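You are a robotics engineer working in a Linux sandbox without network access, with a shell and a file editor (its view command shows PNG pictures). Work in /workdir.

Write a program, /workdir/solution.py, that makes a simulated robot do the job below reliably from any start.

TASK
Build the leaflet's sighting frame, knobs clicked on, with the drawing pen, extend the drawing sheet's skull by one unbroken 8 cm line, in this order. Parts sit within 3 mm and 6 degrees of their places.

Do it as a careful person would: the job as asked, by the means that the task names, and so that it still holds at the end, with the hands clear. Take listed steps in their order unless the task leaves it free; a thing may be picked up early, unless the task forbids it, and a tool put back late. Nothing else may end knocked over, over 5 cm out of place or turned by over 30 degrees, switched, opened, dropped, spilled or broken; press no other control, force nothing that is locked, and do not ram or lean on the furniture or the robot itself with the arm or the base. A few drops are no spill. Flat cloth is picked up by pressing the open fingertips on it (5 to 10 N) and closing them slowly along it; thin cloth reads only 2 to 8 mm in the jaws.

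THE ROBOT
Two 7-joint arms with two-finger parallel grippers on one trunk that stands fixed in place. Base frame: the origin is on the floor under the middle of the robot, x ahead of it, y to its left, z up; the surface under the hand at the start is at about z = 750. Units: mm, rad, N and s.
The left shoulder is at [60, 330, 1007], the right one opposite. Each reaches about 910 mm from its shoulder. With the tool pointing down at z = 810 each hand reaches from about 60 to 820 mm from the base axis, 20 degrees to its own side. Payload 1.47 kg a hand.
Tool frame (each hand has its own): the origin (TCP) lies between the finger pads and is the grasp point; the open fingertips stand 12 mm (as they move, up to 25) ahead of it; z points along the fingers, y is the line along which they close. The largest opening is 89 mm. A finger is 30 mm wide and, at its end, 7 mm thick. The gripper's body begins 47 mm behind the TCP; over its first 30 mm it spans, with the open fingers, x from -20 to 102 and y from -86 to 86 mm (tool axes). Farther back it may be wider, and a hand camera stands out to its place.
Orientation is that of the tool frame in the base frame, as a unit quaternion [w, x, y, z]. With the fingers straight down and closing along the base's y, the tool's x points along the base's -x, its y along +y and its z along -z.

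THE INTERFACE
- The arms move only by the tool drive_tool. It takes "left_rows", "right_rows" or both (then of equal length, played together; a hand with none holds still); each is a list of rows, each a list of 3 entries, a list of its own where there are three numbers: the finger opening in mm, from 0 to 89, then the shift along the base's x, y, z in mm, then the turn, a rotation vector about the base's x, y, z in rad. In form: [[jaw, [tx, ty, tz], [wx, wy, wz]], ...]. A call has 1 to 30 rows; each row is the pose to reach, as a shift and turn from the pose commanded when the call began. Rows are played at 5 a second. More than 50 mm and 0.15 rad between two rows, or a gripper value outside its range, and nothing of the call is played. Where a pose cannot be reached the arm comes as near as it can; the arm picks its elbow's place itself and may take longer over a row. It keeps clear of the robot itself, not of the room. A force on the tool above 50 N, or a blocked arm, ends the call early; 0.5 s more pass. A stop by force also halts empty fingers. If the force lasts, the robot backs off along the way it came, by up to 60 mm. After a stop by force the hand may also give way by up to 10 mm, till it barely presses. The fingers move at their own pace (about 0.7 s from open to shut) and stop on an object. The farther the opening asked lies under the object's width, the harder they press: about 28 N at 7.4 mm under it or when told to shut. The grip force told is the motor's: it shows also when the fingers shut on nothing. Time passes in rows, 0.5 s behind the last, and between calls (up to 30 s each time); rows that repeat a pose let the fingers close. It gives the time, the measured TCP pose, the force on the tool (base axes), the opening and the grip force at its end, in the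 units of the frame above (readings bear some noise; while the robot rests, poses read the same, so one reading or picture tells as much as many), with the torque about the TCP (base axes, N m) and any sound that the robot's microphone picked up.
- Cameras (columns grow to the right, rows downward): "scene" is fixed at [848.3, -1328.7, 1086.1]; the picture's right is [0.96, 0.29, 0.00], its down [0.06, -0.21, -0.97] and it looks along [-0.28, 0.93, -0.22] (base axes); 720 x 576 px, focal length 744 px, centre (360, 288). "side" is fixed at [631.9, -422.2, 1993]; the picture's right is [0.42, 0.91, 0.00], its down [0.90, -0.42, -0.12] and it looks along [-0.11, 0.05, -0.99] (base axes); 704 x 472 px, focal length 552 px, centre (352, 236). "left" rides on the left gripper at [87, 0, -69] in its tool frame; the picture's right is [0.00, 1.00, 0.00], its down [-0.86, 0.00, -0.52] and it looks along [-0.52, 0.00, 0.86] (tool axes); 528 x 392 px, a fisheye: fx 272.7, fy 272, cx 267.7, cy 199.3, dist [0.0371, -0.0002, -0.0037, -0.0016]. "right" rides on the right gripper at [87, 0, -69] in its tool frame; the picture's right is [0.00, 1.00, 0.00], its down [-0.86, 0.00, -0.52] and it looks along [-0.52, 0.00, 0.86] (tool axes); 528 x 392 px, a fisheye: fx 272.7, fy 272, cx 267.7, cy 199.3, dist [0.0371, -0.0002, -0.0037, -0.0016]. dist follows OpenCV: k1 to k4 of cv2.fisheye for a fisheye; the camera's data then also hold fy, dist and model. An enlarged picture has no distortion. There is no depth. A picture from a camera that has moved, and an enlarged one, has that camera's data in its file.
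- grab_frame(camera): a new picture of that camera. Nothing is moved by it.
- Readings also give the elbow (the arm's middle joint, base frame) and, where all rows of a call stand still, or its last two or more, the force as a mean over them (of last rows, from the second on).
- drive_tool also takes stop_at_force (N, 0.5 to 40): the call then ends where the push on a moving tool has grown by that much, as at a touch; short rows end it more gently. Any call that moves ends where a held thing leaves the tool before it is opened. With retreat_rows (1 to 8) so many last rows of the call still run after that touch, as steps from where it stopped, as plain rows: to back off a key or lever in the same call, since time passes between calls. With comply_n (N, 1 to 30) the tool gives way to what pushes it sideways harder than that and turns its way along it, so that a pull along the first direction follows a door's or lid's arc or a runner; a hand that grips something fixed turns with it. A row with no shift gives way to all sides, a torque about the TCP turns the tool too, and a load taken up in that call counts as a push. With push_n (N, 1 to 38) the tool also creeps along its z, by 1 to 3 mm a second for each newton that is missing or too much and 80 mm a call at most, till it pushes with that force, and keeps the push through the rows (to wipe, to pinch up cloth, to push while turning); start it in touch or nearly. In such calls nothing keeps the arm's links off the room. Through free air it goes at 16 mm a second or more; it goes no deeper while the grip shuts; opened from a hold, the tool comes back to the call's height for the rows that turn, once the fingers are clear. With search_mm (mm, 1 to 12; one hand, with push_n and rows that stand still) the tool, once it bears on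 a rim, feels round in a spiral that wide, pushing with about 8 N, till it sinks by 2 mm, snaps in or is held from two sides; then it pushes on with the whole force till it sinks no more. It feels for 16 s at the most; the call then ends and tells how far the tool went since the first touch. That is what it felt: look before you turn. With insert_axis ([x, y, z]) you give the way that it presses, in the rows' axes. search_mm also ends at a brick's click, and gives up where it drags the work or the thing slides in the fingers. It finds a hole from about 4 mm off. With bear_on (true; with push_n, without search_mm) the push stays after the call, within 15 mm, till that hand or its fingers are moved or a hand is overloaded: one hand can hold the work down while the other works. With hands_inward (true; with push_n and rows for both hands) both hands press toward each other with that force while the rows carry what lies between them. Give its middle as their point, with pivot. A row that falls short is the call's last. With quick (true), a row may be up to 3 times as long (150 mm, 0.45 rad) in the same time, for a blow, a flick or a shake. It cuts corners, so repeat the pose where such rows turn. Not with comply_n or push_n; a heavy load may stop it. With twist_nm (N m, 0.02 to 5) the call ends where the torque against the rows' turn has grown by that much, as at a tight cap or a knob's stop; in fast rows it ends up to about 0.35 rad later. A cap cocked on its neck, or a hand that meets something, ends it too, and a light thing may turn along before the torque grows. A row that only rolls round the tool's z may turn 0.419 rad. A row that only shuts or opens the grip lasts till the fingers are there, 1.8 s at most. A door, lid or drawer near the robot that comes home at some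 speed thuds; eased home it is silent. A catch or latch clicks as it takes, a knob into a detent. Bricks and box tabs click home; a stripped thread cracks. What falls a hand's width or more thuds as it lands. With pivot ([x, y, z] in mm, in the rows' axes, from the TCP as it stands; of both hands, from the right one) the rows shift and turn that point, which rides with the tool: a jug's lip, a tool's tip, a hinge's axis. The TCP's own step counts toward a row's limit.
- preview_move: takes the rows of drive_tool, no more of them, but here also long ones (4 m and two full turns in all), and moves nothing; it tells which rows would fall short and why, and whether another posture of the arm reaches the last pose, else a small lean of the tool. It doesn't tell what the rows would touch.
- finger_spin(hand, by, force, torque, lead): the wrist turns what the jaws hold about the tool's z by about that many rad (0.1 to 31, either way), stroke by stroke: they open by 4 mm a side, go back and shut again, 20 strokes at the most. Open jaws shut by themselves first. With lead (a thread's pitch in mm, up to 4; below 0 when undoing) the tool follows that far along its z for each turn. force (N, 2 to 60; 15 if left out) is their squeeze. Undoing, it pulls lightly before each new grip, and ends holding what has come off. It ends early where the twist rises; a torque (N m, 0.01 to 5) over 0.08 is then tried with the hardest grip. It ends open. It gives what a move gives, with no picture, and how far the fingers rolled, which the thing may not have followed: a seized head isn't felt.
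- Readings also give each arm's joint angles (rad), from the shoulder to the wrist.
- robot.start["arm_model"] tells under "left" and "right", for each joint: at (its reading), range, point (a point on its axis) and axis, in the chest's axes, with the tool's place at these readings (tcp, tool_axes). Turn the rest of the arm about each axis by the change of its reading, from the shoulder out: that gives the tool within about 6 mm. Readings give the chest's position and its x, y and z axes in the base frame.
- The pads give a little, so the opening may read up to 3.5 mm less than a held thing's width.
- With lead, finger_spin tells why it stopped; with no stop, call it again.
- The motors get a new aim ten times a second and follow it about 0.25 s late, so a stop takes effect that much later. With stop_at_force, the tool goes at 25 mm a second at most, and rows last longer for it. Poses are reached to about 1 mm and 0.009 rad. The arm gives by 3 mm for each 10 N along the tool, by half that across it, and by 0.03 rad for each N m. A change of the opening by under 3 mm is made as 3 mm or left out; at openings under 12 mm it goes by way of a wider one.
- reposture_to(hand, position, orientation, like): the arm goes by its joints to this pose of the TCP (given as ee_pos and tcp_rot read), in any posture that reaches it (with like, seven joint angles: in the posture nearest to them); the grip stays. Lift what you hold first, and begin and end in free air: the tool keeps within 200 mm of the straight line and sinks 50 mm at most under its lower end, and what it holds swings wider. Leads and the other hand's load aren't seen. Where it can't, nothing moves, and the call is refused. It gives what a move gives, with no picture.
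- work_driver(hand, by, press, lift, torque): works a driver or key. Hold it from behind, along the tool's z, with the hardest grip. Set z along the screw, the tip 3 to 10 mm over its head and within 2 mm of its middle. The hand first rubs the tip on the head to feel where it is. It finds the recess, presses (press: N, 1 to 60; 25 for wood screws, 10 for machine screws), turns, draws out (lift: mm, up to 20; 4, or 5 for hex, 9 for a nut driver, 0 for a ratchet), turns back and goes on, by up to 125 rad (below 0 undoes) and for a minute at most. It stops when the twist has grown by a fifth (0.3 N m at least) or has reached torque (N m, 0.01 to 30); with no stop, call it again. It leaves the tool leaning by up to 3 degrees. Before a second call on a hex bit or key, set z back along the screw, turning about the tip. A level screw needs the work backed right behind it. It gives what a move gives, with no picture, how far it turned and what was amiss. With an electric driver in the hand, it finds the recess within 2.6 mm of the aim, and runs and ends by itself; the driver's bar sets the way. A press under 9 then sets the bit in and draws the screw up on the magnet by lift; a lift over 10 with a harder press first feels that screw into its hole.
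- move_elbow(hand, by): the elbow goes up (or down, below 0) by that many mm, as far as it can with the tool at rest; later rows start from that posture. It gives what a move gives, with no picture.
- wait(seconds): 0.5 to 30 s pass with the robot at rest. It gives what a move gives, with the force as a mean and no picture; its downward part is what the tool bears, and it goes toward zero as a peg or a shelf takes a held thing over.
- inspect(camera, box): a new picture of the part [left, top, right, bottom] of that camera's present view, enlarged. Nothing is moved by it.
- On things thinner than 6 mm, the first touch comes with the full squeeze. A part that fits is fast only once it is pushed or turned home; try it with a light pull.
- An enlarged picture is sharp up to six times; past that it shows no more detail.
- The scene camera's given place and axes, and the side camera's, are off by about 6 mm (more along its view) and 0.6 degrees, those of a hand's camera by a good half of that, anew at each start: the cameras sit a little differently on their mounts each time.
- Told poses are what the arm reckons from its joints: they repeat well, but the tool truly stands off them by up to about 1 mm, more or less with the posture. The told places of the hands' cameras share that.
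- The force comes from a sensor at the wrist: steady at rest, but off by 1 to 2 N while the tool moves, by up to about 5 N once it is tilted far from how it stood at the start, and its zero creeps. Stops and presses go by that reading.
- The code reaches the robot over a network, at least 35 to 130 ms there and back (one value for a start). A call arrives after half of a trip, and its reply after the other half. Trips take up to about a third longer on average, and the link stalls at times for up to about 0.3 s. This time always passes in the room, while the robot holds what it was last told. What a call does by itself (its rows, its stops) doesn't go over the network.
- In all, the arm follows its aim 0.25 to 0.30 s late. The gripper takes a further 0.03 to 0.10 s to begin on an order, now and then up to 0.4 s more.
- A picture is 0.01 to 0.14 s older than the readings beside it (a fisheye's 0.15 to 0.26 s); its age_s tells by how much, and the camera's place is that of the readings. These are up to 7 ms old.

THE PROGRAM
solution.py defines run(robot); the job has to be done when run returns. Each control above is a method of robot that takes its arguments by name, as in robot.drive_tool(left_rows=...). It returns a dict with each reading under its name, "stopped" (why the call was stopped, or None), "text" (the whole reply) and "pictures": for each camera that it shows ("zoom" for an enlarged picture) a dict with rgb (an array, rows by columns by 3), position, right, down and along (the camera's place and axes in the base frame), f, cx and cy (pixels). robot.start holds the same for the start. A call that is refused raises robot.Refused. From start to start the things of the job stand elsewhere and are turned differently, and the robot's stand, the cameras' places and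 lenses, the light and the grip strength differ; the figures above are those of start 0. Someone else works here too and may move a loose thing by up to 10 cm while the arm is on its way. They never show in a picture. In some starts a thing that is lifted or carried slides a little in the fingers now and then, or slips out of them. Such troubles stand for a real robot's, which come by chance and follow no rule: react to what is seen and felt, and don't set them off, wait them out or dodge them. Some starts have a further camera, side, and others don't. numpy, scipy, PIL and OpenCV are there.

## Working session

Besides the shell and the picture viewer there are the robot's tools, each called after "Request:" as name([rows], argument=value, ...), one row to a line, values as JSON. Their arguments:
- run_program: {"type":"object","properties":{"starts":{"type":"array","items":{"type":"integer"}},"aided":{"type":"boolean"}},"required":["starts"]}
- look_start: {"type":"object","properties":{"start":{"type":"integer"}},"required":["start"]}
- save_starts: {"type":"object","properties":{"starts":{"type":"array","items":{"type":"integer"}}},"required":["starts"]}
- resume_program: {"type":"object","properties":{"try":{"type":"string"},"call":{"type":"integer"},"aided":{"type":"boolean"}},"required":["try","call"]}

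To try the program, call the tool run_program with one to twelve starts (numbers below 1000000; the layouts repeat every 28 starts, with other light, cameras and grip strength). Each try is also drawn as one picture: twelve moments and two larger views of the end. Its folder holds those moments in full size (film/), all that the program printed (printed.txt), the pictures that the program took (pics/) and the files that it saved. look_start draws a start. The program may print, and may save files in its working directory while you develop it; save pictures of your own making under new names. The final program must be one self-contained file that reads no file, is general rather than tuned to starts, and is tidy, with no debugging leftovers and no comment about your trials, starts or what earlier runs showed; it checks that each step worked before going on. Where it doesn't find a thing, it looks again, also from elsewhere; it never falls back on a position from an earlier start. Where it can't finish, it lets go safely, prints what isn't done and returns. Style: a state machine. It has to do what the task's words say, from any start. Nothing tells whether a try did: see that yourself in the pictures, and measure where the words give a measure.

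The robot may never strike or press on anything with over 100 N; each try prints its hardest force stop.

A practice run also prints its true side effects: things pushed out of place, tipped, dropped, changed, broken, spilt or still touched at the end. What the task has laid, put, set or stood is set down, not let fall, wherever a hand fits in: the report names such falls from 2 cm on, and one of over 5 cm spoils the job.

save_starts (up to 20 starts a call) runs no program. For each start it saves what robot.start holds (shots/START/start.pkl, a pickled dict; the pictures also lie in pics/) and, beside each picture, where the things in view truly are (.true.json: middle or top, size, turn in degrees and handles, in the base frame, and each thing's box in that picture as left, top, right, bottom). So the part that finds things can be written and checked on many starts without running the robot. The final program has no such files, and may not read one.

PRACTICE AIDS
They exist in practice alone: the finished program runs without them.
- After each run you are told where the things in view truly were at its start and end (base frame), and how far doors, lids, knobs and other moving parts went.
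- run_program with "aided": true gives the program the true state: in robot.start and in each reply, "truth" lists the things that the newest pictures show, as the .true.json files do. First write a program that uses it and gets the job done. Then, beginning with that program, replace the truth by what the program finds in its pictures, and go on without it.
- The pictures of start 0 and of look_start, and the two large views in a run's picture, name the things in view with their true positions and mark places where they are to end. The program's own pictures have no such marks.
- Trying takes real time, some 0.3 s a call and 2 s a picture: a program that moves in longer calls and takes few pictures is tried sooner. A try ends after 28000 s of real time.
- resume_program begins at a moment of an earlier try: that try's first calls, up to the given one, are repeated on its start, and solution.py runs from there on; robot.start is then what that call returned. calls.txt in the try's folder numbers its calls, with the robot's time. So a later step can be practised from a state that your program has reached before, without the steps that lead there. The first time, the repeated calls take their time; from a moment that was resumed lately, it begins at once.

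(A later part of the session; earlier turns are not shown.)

```bash
cd /workdir; ls; ls src dev old; wc -l src/*.py
```

```text
dev
m.png
m1.png
old
pics
runs
shots
solution.py
src
start0
tab.py
tab2.py
dev:
_built.py
build.py
cal1.pkl
cal1.py
cal2.py
cal3.py
cal4.py
core.py
ds.py
ed.py
evs.py
fit0.py
g.py
h_data.py
h_drop.py
h_pen.py
h_skip.py
h_x1.py
lay.pkl
lay.py
lay2.pkl
lib0.py
m_collect.py
m_debug.py
mont.py
pl
top.py
tune.py
tune2.py
v1.py
vf.py

old:
src_020
src_025
src_026

src:
a_geometry.py
b_shapes.py
b_solids.py
c_fit.py
d_parts.py
e_search.py
f_arm.py
g_bench.py
h_plan.py
j_job.py
   96 src/a_geometry.py
  143 src/b_shapes.py
   52 src/b_solids.py
  206 src/c_fit.py
  215 src/d_parts.py
  148 src/e_search.py
  211 src/f_arm.py
  146 src/g_bench.py
  239 src/h_plan.py
  438 src/j_job.py
 1894 total
```

```bash
cd /workdir; cat src/a_geometry.py src/b_shapes.py src/b_solids.py
```

```text
"""Builds the leaflet's sighting frame, then extends the skull sketch with the drawing pen.

Units are mm, rad, N and s.  A pose is a 4 x 4 matrix in the base frame unless its name or
comment says otherwise.  Everything is found with the two hand cameras: coarsely by colour and
pattern on a rectified view of the table, then finely by fitting the edges of the parts' shapes.
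"""
import time
from dataclasses import dataclass, replace
from functools import cached_property
from itertools import product

import cv2
import numpy as np
from scipy.ndimage import gaussian_filter1d
from scipy.spatial.transform import Rotation

UP = np.array([0.0, 0.0, 1.0])


class Trouble(Exception):
    """A step did not work out."""


# ---------------------------------------------------------------------------- poses

def pose(shift=(0, 0, 0), turn=(0, 0, 0)):
    T = np.eye(4)
    T[:3, :3] = Rotation.from_rotvec(turn).as_matrix()
    T[:3, 3] = shift
    return T


def flat(x, y, z, yaw=0.0):
    return pose((x, y, z), (0, 0, yaw))


def inverse(T):
    return np.linalg.inv(T)


def apply(T, points):
    return np.asarray(points, float) @ T[:3, :3].T + T[:3, 3]


def shifted(T, by):
    T = T.copy()
    T[:3, 3] += by
    return T


def raised(T, dz):
    return shifted(T, UP * dz)


def at_height(T, z):
    return raised(T, z - T[2, 3])


def turn_between(A, B):
    """The rotation vector, in base axes, that takes A's orientation to B's."""
    return Rotation.from_matrix(B[:3, :3] @ A[:3, :3].T).as_rotvec()


def yaw_of(T):
    return np.arctan2(T[1, 0], T[0, 0])


def levelled(T, z):
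    return flat(*T[:2, 3], z, yaw_of(T))


def lean_of(T):
    return np.arccos(np.clip(T[2, 2], -1, 1))


def norm(v):
    return np.linalg.norm(v, axis=-1)


def unit(v):
    v = np.asarray(v, float)
    return v / np.maximum(norm(v), 1e-9)[..., None]


def wrap(angle, period=2 * np.pi):
    return (angle + period / 2) % period - period / 2


def hand_down(point, yaw=0.0, pitch=0.0, roll=0.0):
    """A tool pose whose fingers point down, with the camera looking toward `yaw`.

    A positive pitch leans the hand away from its camera's side, which lifts the camera.
    """
    return flat(*point, yaw) @ pose(turn=(roll, 0, 0)) @ pose(turn=(0, np.pi + pitch, 0))


# ---------------------------------------------------------------------------- shapes

class Shape:
    """The edges that a thing shows to a camera, and the solids that hide what is behind it."""

    SPACING = 2.0

    def __init__(self, on_hand=False, vivid=False):
        self.on_hand = on_hand
        self.vivid = vivid          # whether it stands out by its hue rather than by its brightness
        self.marks, self.cones, self.boxes, self.drums = [], [], [], []

    def _mark(self, points, along, faces, dark=0.0, sharp=True):
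        """Edge points between two faces; unless sharp, they show only as part of the outline."""
        columns = (points, along, dark, faces[0], faces[-1], sharp)
        self.marks.append(np.stack([np.broadcast_to(c, points.shape) for c in columns], 1))
        return self

    def line(self, a, b, faces=(0.0,), dark=0.0, spacing=SPACING):
        """A straight edge; `dark` points to its darker side where that is known."""
        a, b = np.array(a, float), np.array(b, float)
        n = max(2, int(norm(b - a) / spacing))
        return self._mark(a + (b - a) * ((np.arange(n) + 0.5) / n)[:, None], unit(b - a), faces, dark)

    def hole(self, centre, radius, face=UP):
        """The rim of a round hole in a face."""
        out = np.roll(circle(max(16, int(5 * radius))), 1 + np.abs(face).argmax(), axis=1)
        return self._mark(centre + radius * out, np.cross(face, out), [face], -out)

    def block(self, low, high):
        self.boxes.append((low, high))
        return self

    def box(self, low, high, axes=(0, 1, 2), spacing=SPACING):
        """A block with its edges along the given axes."""
        corners, eye = np.array([low, high], float), np.eye(3)
        for k in axes:
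            i, j = (k + 1) % 3, (k + 2) % 3
            for si, sj in ((0, 0), (0, 1), (1, 0), (1, 1)):
                ends = corners.copy()
                ends[:, i], ends[:, j] = corners[si, i], corners[sj, j]
                self.line(*ends, [eye[i] * (2 * si - 1), eye[j] * (2 * sj - 1)], spacing=spacing)
        return self.block(low, high)

    def dark_bar(self, low, high, axis, spacing):
        """The outline of a dark bar along an axis, too thin to hide anything."""
        bar = Shape().box(low, high, (axis,), spacing)
        for marks in bar.marks:
            faces = marks[0, 3:5]
            self._mark(marks[:, 0], marks[:, 1], faces, -faces.sum(0), sharp=False)
        return self

    def turned(self, *profile):
        """A body turned about z, from its (radius, height) corners going up the outside."""
        corners = np.array(profile, float)
        normals = unit(np.diff(corners, axis=0) @ [[0, -1], [1, 0]])
        for (radius, z), pair in zip(corners[1:], zip(normals, normals[1:])):
            out = circle(max(16, int(5 * radius)))
            self._mark(radius * out + z * UP, np.cross(UP, out), [n[0] * out + n[1] * UP for n in pair],
                       sharp=pair[0] @ pair[1] < 0.75)
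        for a, b, normal in zip(corners, corners[1:], normals):
            if normal[0] > 0.05:
                self.cones.append((a, b, normal))
                cuts = np.linspace(a, b, 2 + int(abs(a[0] - b[0])))
                self.drums += [(min(p[0], q[0]), p[1], q[1]) for p, q in zip(cuts, cuts[1:])]
        return self

    @property
    def points(self):
        return np.concatenate(self.marks)[:, 0]

    def edges(self, eye):
        """Points, directions and dark sides of the edges visible from `eye`."""
        marks = np.concatenate(self.marks)
        facing = np.einsum('nfi,ni->nf', marks[:, 3:5], unit(eye - marks[:, 0]))
        shown = (facing.max(1) > 0.02) & ((marks[:, 5, 0] > 0) | (facing.min(1) < 0))
        found = [marks[shown | ~marks[:, 3].any(1), :3]]
        for a, b, normal in self.cones:
            cosine = (a[0] - normal[1] / normal[0] * (eye[2] - a[1])) / max(norm(eye[:2]), 1e-6)
            n = max(1, int(norm(b - a) / self.SPACING * 1.5))
            for side in (-1, 1) if abs(cosine) < 1 else ():
                angle = np.arctan2(eye[1], eye[0]) + side * np.arccos(cosine)
                axes = np.array([[np.cos(angle), np.sin(angle), 0], UP])
                points = (a + (b - a) * ((np.arange(n) + 0.5) / n)[:, None]) @ axes
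                found.append(np.stack([points, 0 * points + unit(b - a) @ axes, 0 * points], 1))
        found = np.concatenate(found)
        found = found[~self.hides(found[:, 0], eye, slack=0.3)]
        return found[:, 0], found[:, 1], found[:, 2]

    def hides(self, points, eye, slack=0.0):
        """Which points have one of the solids, shrunk by `slack`, between them and the eye."""
        ray = eye - points
        ray = np.where(np.abs(ray) < 1e-9, 1e-9, ray)
        points = points + slack * unit(ray)
        hidden = np.zeros(points.shape[:-1], bool)
        for low, high in np.array(self.boxes, float):
            a, b = (low + slack - points) / ray, (high - slack - points) / ray
            enter, leave = np.minimum(a, b).max(-1), np.maximum(a, b).min(-1)
            hidden |= (enter < leave) & (leave > 0) & (enter < 1)
        spot, level = points[..., :2], ray[..., :2]
        nearest = -np.sum(spot * level, -1) / np.sum(level ** 2, -1)
        for radius, z0, z1 in self.drums:
            a, b = (z0 - points[..., 2]) / ray[..., 2], (z1 - points[..., 2]) / ray[..., 2]
            first, last = np.maximum(np.minimum(a, b), 0), np.minimum(np.maximum(a, b), 1)
            gap = norm(spot + np.clip(nearest, first, last)[..., None] * level)
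            hidden |= (first < last) & (gap < radius - slack)
        return hidden


def circle(count):
    angle = np.linspace(0, 2 * np.pi, count, endpoint=False)
    return np.column_stack([np.cos(angle), np.sin(angle), 0 * angle])


def fingertip(opening):
    """How far the fingertips stand ahead of the TCP; they swing on 55 mm links."""
    return np.sqrt(55 ** 2 - (opening / 2 - 9) ** 2) - 30.1


def finger_outline(opening):
    """The fingers' outline as the hand camera sees it, in the tool frame."""
    shape, h, tip = Shape(on_hand=True), opening / 2, fingertip(opening) - 1
    for a, b, dark in (((-14.6, h, tip - 30), (-14.6, h, tip - 4), (0, 1, 0)),
                       ((-12, h, tip), (11, h, tip), (0, 0, -1)),
                       ((16, h + 6.93, tip - 14), (16, h + 6.93, tip - 4), (0, -1, 0)),
                       ((16, h + 2.5, tip - 1.2), (16, h + 6, tip - 1.2), (0, 0, -1))):
        for side in ((1, 1, 1), (1, -1, 1)):
            shape.line(np.multiply(a, side), np.multiply(b, side), dark=np.multiply(dark, side),
                       spacing=0.8)
    return shape


def finger_blocks(opening):
    """The fingers, their links and the palm in the tool frame, a little enlarged."""
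    shape, h, tip = Shape(), opening / 2, fingertip(opening)
    for side in (-1, 1):
        for x, y0, y1, z1 in ((17.5, h - 0.8, h + 8, tip + 1), (12, h, h + 16, tip - 8),
                              (17, h + 5, h + 48, tip - 36), (17, 7, 60, -40)):
            ys = sorted((side * y0, side * y1))
            shape.block((-x, ys[0], -80), (x, ys[1], z1))
    return shape.block((-30, -55, -150), (33, 55, -44))


# ---------------------------------------------------------------------------- clearance
# A solid is a box given as a 4 x 4 matrix: its three half edges, then its middle.

FAR = 60.0


def solid(low, high):
    low, high = np.array(low, float), np.array(high, float)
    return pose((low + high) / 2) @ np.diag([*np.abs(high - low) / 2, 1])


def upright(half_x, half_y, height):
    return solid((-half_x, -half_y, 0), (half_x, half_y, height))


def beam(a, b, half_thick, half_wide):
    """A box from point a to point b, whose width lies level."""
    a, b = np.array(a, float), np.array(b, float)
    side = unit(np.cross(b - a, UP) + 1e-6)
    T = pose((a + b) / 2)
    T[:3, :3] = np.column_stack([(b - a) / 2, half_wide * side, half_thick * unit(np.cross(b - a, side))])
    return T


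def gaps(moving, fixed):
    """For each fixed solid, a lower bound of its distance from the moving ones, FAR at most."""
    moving, fixed = np.reshape(moving, (-1, 4, 4))[:, :3], np.reshape(fixed, (-1, 4, 4))[:, :3]
    between = moving[:, None, :, 3] - fixed[None, :, :, 3]
    spans = np.abs(moving[:, None, :, :3]).sum(-1) + np.abs(fixed[None, :, :, :3]).sum(-1)
    i, j = np.nonzero(np.all(np.abs(between) < spans + FAR, axis=-1))
    a, b = moving[i, :, :3].transpose(0, 2, 1), fixed[j, :, :3].transpose(0, 2, 1)
    axes = unit(np.concatenate([a, b, np.cross(a[:, :, None], b[:, None]).reshape(-1, 9, 3)], 1))
    reach = np.abs(axes @ np.concatenate([a, b], 1).transpose(0, 2, 1)).sum(-1)
    apart = np.abs(axes @ between[i, j, :, None])[..., 0] - reach
    found = np.full(len(fixed), FAR)
    np.minimum.at(found, j, apart.max(1, initial=-FAR))
    return found


def hand_solids(opening):
    """The gripper, its camera and the last joint in the tool frame."""
    h, tip = opening / 2, fingertip(opening)
    found = [solid((-20, -50, -77), (29, 50, -47)), solid((-37, -50, -152), (37, 50, -77)),
             solid((-56, -17, -119), (-33, 17, -82)), solid((-50, -50, -260), (50, 50, -152)),
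             beam((80.5, 0, -89), (102, 0, -77), 12.5, 14), beam((36, 0, -122), (82, 0, -92), 7, 14)]
    for side in (-1, 1):
        found += [solid((-16, side * h, tip - 40), (16, side * (h + 7.5), tip)),
                  solid((-12, side * h, tip - 40), (12, side * (h + 16), tip - 8)),
                  solid((-19, side * h, -80), (19, side * max(60, h + 42), tip - 37))]
    return np.array(found)
```

```bash
cd /workdir; cat src/c_fit.py src/d_parts.py
```

```text
# ---------------------------------------------------------------------------- pictures

HK, HB = 100, 0.8
def camera_pose(picture):
    T = np.eye(4)
    axes = np.column_stack([picture['right'], picture['down'], picture['along']])
    T[:3, :3] = Rotation.from_matrix(axes).as_matrix()
    T[:3, 3] = picture['position']
    return T


def likeness(rgb, colour):
    """How well pixels match a colour, from 0 to 1; their brightness counts for less than their hue."""
    apart = np.log((rgb + 10) / np.add(colour, 10, dtype=np.float32))
    brighter = apart.mean(-1, keepdims=True)
    return np.exp(-0.5 * ((norm(apart - brighter) / 0.18) ** 2 + (brighter[..., 0] / 0.6) ** 2))


class Shot:
    """A picture with the pose of its camera, and of the hand and jaws that it rides on."""

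    def __init__(self, picture, camera, tool, opening):
        self.picture, self.camera, self.tool, self.opening = picture, camera, tool, opening
        self.rgb = np.asarray(picture['rgb'], np.float32)
        self.size = np.array(self.rgb.shape[1::-1])
        self.eye = camera[:3, 3]

    @cached_property
    def smooth(self):
        return cv2.GaussianBlur(self.rgb, (0, 0), 0.7)

    @cached_property
    def hues(self):
        """The picture with its shadows and highlights toned down."""
        logs = np.log(self.smooth + 10)
        return HK * (logs - HB * logs.mean(2, keepdims=True))

    def project(self, points):
        lens = self.picture
        d = (np.asarray(points, float) - self.eye) @ self.camera[:3, :3]
        if lens.get('model') == 'fisheye':
            radius = np.maximum(norm(d[..., :2]), 1e-9)
            angle = np.arctan2(radius, d[..., 2])
            scale = angle * np.polyval([*lens['dist'][::-1], 1], angle ** 2) / radius
        else:
            scale = 1 / np.maximum(d[..., 2], 1e-3)
        focal = [lens['f'], lens.get('fy', lens['f'])]
        return d[..., :2] * scale[..., None] * focal + [lens['cx'] - 0.5, lens['cy'] - 0.5]

    def inside(self, pixels, margin=2):
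        return np.all((pixels >= margin) & (pixels <= self.size - 1 - margin), axis=-1)

    def sample(self, pixels, image=None):
        grid = pixels.reshape(-1, pixels.shape[-2], 2).astype(np.float32)
        found = cv2.remap(self.rgb if image is None else image, grid[..., 0], grid[..., 1],
                          cv2.INTER_LINEAR, borderMode=cv2.BORDER_REPLICATE)
        return found.reshape(*pixels.shape[:-1], -1)

    def sees_pixels(self, pixels):
        """Which pixels are in the picture and show something other than the hand."""
        mask = np.ones(self.rgb.shape[:2], np.float32)
        for low, high in finger_blocks(self.opening).boxes:
            corners = np.stack(np.meshgrid(*np.linspace(low, high, 4).T), -1).reshape(-1, 3)
            outline = np.clip(self.project(apply(self.tool, corners)), -9999, 9999).astype(np.int32)
            cv2.fillConvexPoly(mask, cv2.convexHull(outline), 0)
        return self.inside(pixels) & (self.sample(pixels, mask)[..., 0] > 0.99)

    def sees(self, points, others=()):
        """Which points are in the picture and hidden neither by the hand nor by `others`."""
        seen = self.inside(self.project(points))
        for T, shape in [(self.tool, finger_blocks(self.opening)), *others]:
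            back = inverse(T)
            seen &= ~shape.hides(apply(back, points), apply(back, self.eye))
        return seen


# ---------------------------------------------------------------------------- edge fitting

class EdgeProfiles:
    """Brightness steps across a shape's expected edges, in a set of pictures."""

    SMOOTH = 1.0         # px
    WEAKEST = 1.6        # grey levels per px

    def __init__(self, views, T, frame, spread, others):
        rows = [self._locate(shot, shape, T, frame, others) for shot, shape in views]
        self.count = sum(len(row[0]) for row in rows)
        self.in_view = np.mean([row[4] for row in rows])
        if self.count < 8:
            return
        self.slope = np.vstack([row[3] for row in rows])
        self.half = int(np.clip(3 * np.percentile(norm(self.slope * spread), 90), 8, 130))
        steps = np.vstack([self._steps(shot, shot.hues if shape.vivid else shot.smooth, *row[:3])
                           for (shot, shape), row in zip(views, rows) if len(row[0])])
        self._find_peaks(steps)

    @staticmethod
    def _locate(shot, shape, T, frame, others):
        """Pixels, normals, polarity and pose derivative of the edge points in view, and their share."""
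        points, along, dark = shape.edges(apply(inverse(T), shot.eye))
        points, along, dark = apply(T, points), along @ T[:3, :3].T, dark @ T[:3, :3].T
        pixels = shot.project(points)
        tangent = shot.project(points + 0.05 * along) - pixels
        scale = shot.picture['f'] / norm(points - shot.eye)
        seen = shot.inside(pixels, 6) if shape.on_hand else shot.sees(points, others)
        keep = seen & (norm(tangent) > 0.01 * scale)
        points, pixels, dark = points[keep], pixels[keep], dark[keep]
        normal = unit(tangent[keep]) @ [[0, 1], [-1, 0]]

        def across(step):
            return np.sum((shot.project(points + 0.01 * step) - pixels) * normal, axis=1) * 100

        axes = frame[:3, :3].T
        slope = [across(axis) for axis in axes]
        slope += [100 * across(np.cross(axis, points - frame[:3, 3]) / 100) for axis in axes]
        return pixels, normal, np.sign(across(dark)), np.column_stack(slope), seen.mean()

    def _steps(self, shot, image, pixels, normal, polarity):
        offsets = np.arange(-self.half, self.half + 1)
        line = pixels[:, None] + normal[:, None] * offsets[:, None]
        tangent = (normal @ [[0, -1], [1, 0]])[:, None]
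        colours = np.mean([shot.sample(line + k * tangent, image) for k in (-3, -1.5, 0, 1.5, 3)], 0)
        change = gaussian_filter1d(colours, self.SMOOTH, axis=1, order=1)
        steps = norm(change) / np.sqrt(3)
        steps[change.sum(2) * polarity[:, None] > 0] = 0
        return steps * shot.inside(line)

    def _find_peaks(self, steps):
        """For every place on every profile: where the nearest step is, and how clear."""
        left, mid, right = steps[:, :-2], steps[:, 1:-1], steps[:, 2:]
        rival = cv2.dilate(steps.astype(np.float32), np.ones((1, 9)))[:, 1:-1]
        peak = (mid > left) & (mid >= right) & (mid > self.WEAKEST) & (mid > 0.5 * rival)
        index = np.arange(mid.shape[1])
        exact = index + 0.5 * (left - right) / np.minimum(left - 2 * mid + right, -1e-6)
        before = np.maximum.accumulate(np.where(peak, index, -999), axis=1)
        after = np.minimum.accumulate(np.where(peak, index, 999)[:, ::-1], axis=1)[:, ::-1]
        nearest = np.where(index - before < after - index, before, after)
        none = np.abs(nearest) == 999
        nearest[none] = 0
        self.offset = np.take_along_axis(exact, nearest, 1) - (self.half - 1)
        height = np.take_along_axis(mid, nearest, 1)
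        self.clarity = np.where(none, 0, height / (height + 2.0))

    def match(self, moves, width):
        """Target offsets and their weights, for each of several trial moves of the shape."""
        expected = moves @ self.slope.T
        column = np.clip(np.rint(expected).astype(int) + self.half - 1, 0, 2 * self.half - 2)
        row = np.arange(self.count)
        target = self.offset[row, column]
        return target, self.clarity[row, column] * np.exp(-0.5 * ((target - expected) / width) ** 2)

    def solve(self, spread, prior, so_far):
        """The best move within `spread`, and its support from 0 to 1."""
        def merit(moves, width):
            support = self.match(moves, width)[1].mean(1)
            return support - 0.004 * np.sum(((moves + so_far) / prior) ** 2, axis=1)

        moves = np.random.default_rng(0).normal(size=(2500, 6)) * spread * 1.2
        moves[0] = 0
        width = max(2.0, self.half / 16)
        moves = moves[np.r_[0, np.argsort(-merit(moves, width))[:40]]]
        trust = min(1.0, 60 / self.count)
        for width in np.geomspace(1.5 * width, 1.2, 12):
            target, weight = self.match(moves, width)
            weight *= trust * 2 / width ** 2
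            system = np.einsum('mn,ni,nj->mij', weight, self.slope, self.slope, optimize=True)
            system += np.diag(prior ** -2.0)
            pull = (weight * target) @ self.slope - so_far / prior ** 2
            moves = np.linalg.solve(system, pull[..., None])[..., 0]
        best = np.argmax(merit(moves, 1.5))
        support = self.match(moves[best:best + 1], 1.5)[1].mean()
        return moves[best], support


@dataclass
class Fit:
    pose: np.ndarray
    support: float
    in_view: float
    tone: float = 1.0               # how well the colour matches

    @property
    def evidence(self):
        """The support, discounted where much of the shape is hidden or its colour is wrong."""
        return self.support * min(1.0, self.in_view / 0.7) * min(1.0, 0.3 + self.tone)


def fit_shape(views, guess, prior, frame=None, others=()):
    """Fit a shape's pose to pictures of it.

    `views` lists (shot, shape).  `prior` is how far the guess may be off along and about the axes
    of `frame` (the guess's own by default).  `others` lists (pose, shape) of things in the way.
    """
    frame = guess if frame is None else frame
    prior = np.maximum(np.asarray(prior, float), 1e-5)
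    total, found = np.zeros(6), Fit(guess, 0.0, 0.0)
    for share in (1.0, 0.25, 0.05):
        profiles = EdgeProfiles(views, found.pose, frame, prior * share, others)
        if profiles.count < 8:
            return Fit(guess, 0.0, 0.0)
        move, support = profiles.solve(prior * share, prior, total)
        total += move
        found = Fit(frame @ pose(move[:3], move[3:]) @ inverse(frame) @ found.pose, support, profiles.in_view)
    return found


# ---------------------------------------------------------------------------- the kit
# Each thing's frame has its origin in the middle of its underside.

TABLE_Z = 750.0
SHEET_Z = TABLE_Z + 0.3
POST_X, POST_Y, ROD_Y = 80.0, 48.0, -52.0
BEECH, BRASS, RED, BLACK = (180, 138, 93), (135, 102, 35), (180, 62, 53), (42, 40, 40)
GLASS, GREEN = (90, 88, 82), (50, 58, 47)


def plate_shape(half_x, half_y, height):
    return Shape().box((-half_x, -half_y, 0), (half_x, half_y, height), spacing=4)


def base_shape():
    shape = plate_shape(99.8, 74.8, 22)
    corners = 9.4 * np.array([(1, 1, 0), (-1, 1, 0), (-1, -1, 0), (1, -1, 0)])
    for x in (-POST_X, POST_X):
        middle = np.array([x, POST_Y, 22])
        for a, b in zip(corners, np.roll(corners, 1, axis=0)):
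            shape.line(middle + a, middle + b, [UP], dark=-unit(a + b), spacing=1.2)
    return shape.hole((0, ROD_Y, 22), 5.3)


def leaflet_shape():
    shape = Shape()
    for x in (-210, 210):
        shape.line((x, -96, 2), (x, 96, 2), spacing=5).line((x, -96, 2), (x, 38, 265), spacing=5)
    return shape.line((-210, -96, 2), (210, -96, 2), spacing=8).line((-210, 38, 265), (210, 38, 265), spacing=8)


def post_shape():
    """Two flanges with a groove between them on either side, flared at the top, and a pin."""
    shape = Shape().box((-9, -9, 0), (9, 9, 142.4), axes=(2,), spacing=4)
    for sx, sy in ((1, 1), (1, -1), (-1, 1), (-1, -1)):
        front, side = (sx, 0, 0), (0, sy, 0)
        for a, b, faces, spacing in (((9, 9, 0), (9, 2.4, 0), [front], 0.7), ((9, 9, 0), (0, 9, 0), [side], 0.9),
                                     ((9, 2.4, 0), (9, 2.4, 130), [front], 8),
                                     ((9, 9, 142.4), (0, 9, 142.4), [UP], 1.2),
                                     ((9, 3.8, 142.4), (0, 3.8, 142.4), [UP], 1.2),
                                     ((9, 9, 142.4), (9, 3.8, 142.4), [UP], 1)):
            shape.line(np.multiply(a, (sx, sy, 1)), np.multiply(b, (sx, sy, 1)), faces, spacing=spacing)
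    return shape.turned((4, 143), (4, 159.8), (2.2, 163.7), (0, 163.7))


def bottom_rail_shape():
    shape = Shape().box((-69.7, -6.9, 0.3), (69.7, 6.9, 19.2), spacing=3)
    return shape.box((-75, -2, 1.3), (-70, 2, 18.7), spacing=1).box((70, -2, 1.3), (75, 2, 18.7), spacing=1)


def pane_shape():
    """A clear plate with a grid of dark bars in it."""
    shape = Shape().box((-74.7, -2, 0), (74.7, 2, 104), spacing=6)
    shape.boxes = []
    for x in np.arange(-65, 66, 26):
        shape.dark_bar((x - 0.5, -2.1, 0), (x + 0.5, 2.1, 104), 2, 8)
        shape.dark_bar((x - 0.5, -2.1, 103.9), (x + 0.5, 2.1, 104), 1, 0.8)
    for z in np.arange(13, 92, 26):
        shape.dark_bar((-70, -2.1, z - 0.5), (70, 2.1, z + 0.5), 0, 8)
    return shape


def pane_top_shape():
    """What is clear to see of the pane edge on: its top, with the ends of the bars."""
    shape = Shape().box((-74.6, -2, 102.9), (74.6, 2, 103), axes=(0, 1), spacing=4)
    for x in np.arange(-65, 66, 26):
        shape.dark_bar((x - 0.5, -2.1, 103.9), (x + 0.5, 2.1, 104), 1, 0.6)
    return shape


def top_rail_shape():
    shape = Shape().box((-94.8, -9.9, 0), (94.8, 9.9, 10), spacing=3)
    return shape.hole((-POST_X, 0, 10), 4.75).hole((POST_X, 0, 10), 4.75)


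def knob_shape():
    shape = Shape(vivid=True).hole((0, 0, 0), 4.4, -UP)
    return shape.turned((0, 0), (7, 0), (7.4, 2.5), (8.2, 5), (9.7, 8), (10, 11), (9.6, 14), (8.7, 16.5),
                        (6.2, 18.8), (3, 19.8), (0, 20))


def rod_shape():
    return Shape().turned((0, 0), (3.6, 0), (5, 1.6), (5, 71.4), (3.6, 73), (0, 73))


def sleeve_shape():
    shape = Shape().turned((0, 0), (8.9, 0), (8.9, 39.3), (8.2, 40), (0, 40))
    return shape.hole((0, 0, 40), 5.9).hole((0, 0, 0), 5.9, -UP)


def peep_shape():
    shape = Shape().turned((0, 0), (8.8, 0), (8.8, 15.2), (5.5, 19))
    out = circle(60)[:, [0, 2, 1]]
    out = out[out[:, 2] > -0.8]
    for side in (-1, 1):
        shape._mark((0, 1.7 * side, 33.5) + 14.9 * out, np.cross((0, 1, 0), out), [(0, side, 0), out])
        shape.hole((0, 2 * side, 33.5), 3.5, np.array([0, side, 0]))
    return shape.block((-10, -2, 22), (10, 2, 44)).block((-14, -2, 28), (14, 2, 38))


def pen_shape():
    """The pen as if it stood on its tip, with the cap on its back end."""
    return Shape().turned((0, 0), (0.4, 0), (2.1, 5.5), (3.8, 13.5), (5.1, 31.5), (5.8, 60), (5.95, 102),
                          (6.4, 102.2), (6.55, 144.5), (5, 146.5), (0, 146.5))


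@dataclass(eq=False)
class Thing:
    name: str
    shape: Shape
    solids: list
    pose: np.ndarray = None
    colour: tuple = None

    def lattice(self, steps):
        """Points in each of its solids, at these shares of their half edges."""
        return np.concatenate([apply(box, list(product(steps, repeat=3))) for box in self.solids])


@dataclass(eq=False)
class Part(Thing):
    width: float = 0.0              # between the jaws while it stands
    grips: list = ()                # tool poses in its frame while it stands, the best first
    turns: int = 2                  # in how many turns about z it looks the same
    rests: list = ()                # the poses in which it can lie on the plane z = 0
    holds: list = ()                # where on its long axis it can be taken while it lies
    slot: tuple = ()                # where it comes on the board
    seat: tuple = ()                # where it goes on the base
    entry: float = 0.0              # how far over its seat it first meets the frame
    mates: list = ()                # the parts that guide it there
    fall: float = 0.0               # how far over its seat the hand has to let go
    peek: float = 0.0               # how far to its side the hand goes to see it
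    in_jaws: Shape = None           # what the holding hand sees of it, if less than its shape
    tint: tuple = None              # for parts that may stand beside the board
    last_seen: np.ndarray = None    # where to look first while its pose is unknown
    done: bool = False

    @property
    def height(self):
        return max(box[2, 3] + box[2, 2] for box in self.solids)

    @property
    def middle(self):
        return UP * self.height / 2

    @property
    def size(self):
        """How far it reaches from its middle."""
        return max(norm(np.abs(box[:3, 3] - self.middle) + np.diag(box)[:3]) for box in self.solids)


ROUND = 16
STANDING = np.eye(4)


def tipped(tilts, spin=0.0):
    """A part spun about its z axis, then tipped over by each of the tilts, in degrees."""
    return [pose(turn=(0, np.radians(tilt), 0)) @ pose(turn=UP * np.radians(spin)) for tilt in tilts]


def rolled(rolls, slope=0.0):
    """A part rolled about its x axis by each of the angles, with that axis sloping; in degrees."""
    return [pose(turn=(0, np.radians(slope), 0)) @ pose(turn=(np.radians(roll), 0, 0)) for roll in rolls]


def grips_at(z, yaws=(0.0,), pitches=(0.0, 0.25, -0.25, 0.45), x=0.0):
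    return [hand_down((x, 0, z), yaw, pitch) for pitch in pitches for yaw in yaws]


def knob_grips():
    """The bulb sits just behind the fingertips; in tight places, near a corner of the pads."""
    ways = ((0, 0, 8), (0, 8, 8), (0, -8, 8), (0.3, -8, 6.3), (-0.3, 8, 6.3), (0.55, -10, 6.3), (-0.55, 10, 6.3))
    return [hand_down((0, 0, 11), 0.0, pitch) @ pose((-aside, 0, behind - fingertip(20)))
            for pitch, aside, behind in ways]


def kit():
    """The frame's parts in the leaflet's order."""
    rail_rests = [T for slope in (0, 12, 35, 60) for T in rolled((0, 90), slope)] + rolled((45,))
    posts = [Part('post', post_shape(), [upright(9, 9, 142), upright(4, 4, 164)], colour=BEECH, width=18,
                  grips=grips_at(125, (0.0, np.pi / 2)), rests=[*tipped((90, 0, 20, 50, 78, 102, 130, 160)), *tipped((90, 78, 102), 90)],
                  holds=[(0, 0, 100), (0, 0, 70), (0, 0, 130)], slot=(x, 80, 4),
                  seat=(side * POST_X, POST_Y, 4), entry=18) for x, side in ((130, -1), (55, 1))]
    bottom_rail = Part('bottom rail', bottom_rail_shape(), [upright(75, 7, 19.5)], colour=BEECH, width=14,
                       grips=[hand_down((-42, 0, 36), 0.0, 0.27)], rests=rail_rests,
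                       holds=[(0, 0, 10), (40, 0, 10), (-40, 0, 10)], slot=(-90, -55, 18),
                       seat=(0, POST_Y, 22), entry=146, mates=posts, fall=10)
    pane = Part('grid pane', pane_shape(), [upright(75, 2, 104)], colour=GLASS, width=4, grips=grips_at(102, x=15), peek=50,
                rests=[*rolled((90, 76, 58, 38, 18, 0)), *rolled((90, 0), 12), *rolled((0,), 90)], slot=(-85, 80, 4), seat=(0, POST_Y, 42), entry=126,
                mates=posts, in_jaws=pane_top_shape())
    top_rail = Part('top rail', top_rail_shape(), [upright(95, 10, 10)], colour=BEECH, width=20,
                    grips=[*grips_at(24), hand_down((0, 0, 26.5))], rests=rail_rests,
                    holds=[(0, 0, 5), (40, 0, 5), (-40, 0, 5)], slot=(-80, 10, 25), seat=(0, POST_Y, 146),
                    entry=22, mates=posts)
    knobs = [Part('knob', knob_shape(), [upright(10, 10, 20)], colour=BRASS, width=20, grips=knob_grips(), turns=ROUND,
                  rests=tipped((85, 0, 180)), holds=[(0, 0, 11)], slot=(x, -60, 18),
                  seat=(post.seat[0], POST_Y, 156), entry=12, mates=[post], tint=(-0.7, 1.7, -1.0))
             for x, post in zip((80, 140), posts)]
    rod = Part('sight rod', rod_shape(), [upright(5, 5, 73)], colour=BRASS, width=10, grips=grips_at(70), turns=ROUND,
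               rests=tipped((90, 0, 20, 45, 70)), holds=[(0, 0, 52), (0, 0, 36)], slot=(70, 15, 4),
               seat=(0, ROD_Y, 4), entry=18)
    sleeve = Part('sight sleeve', sleeve_shape(), [upright(9, 9, 40)], colour=RED, width=18, grips=grips_at(42),
                  turns=ROUND, rests=tipped((90, 0, 30, 60)), holds=[(0, 0, 28), (0, 0, 20)], slot=(135, 15, 18),
                  seat=(0, ROD_Y, 22), entry=55, mates=[rod], tint=(1.0, -1.7, 0.7))
    peep = Part('peep sight', peep_shape(), [upright(9, 9, 19), upright(15, 2, 48)], colour=BLACK, width=4,
                grips=grips_at(50), rests=[*tipped((102, 0, 70, 135), 90), *tipped((80,))], holds=[(0, 0, 8)],
                slot=(20, -75, 18), seat=(0, ROD_Y, 62), entry=15, mates=[rod])
    return [*posts, bottom_rail, pane, top_rail, *knobs, rod, sleeve, peep]


def drawing_pen():
    return Part('drawing pen', pen_shape(), [upright(6, 6, 146)], colour=GREEN, turns=ROUND, rests=tipped((90, 78, 102)),
                holds=[(0, 0, 84)])
```

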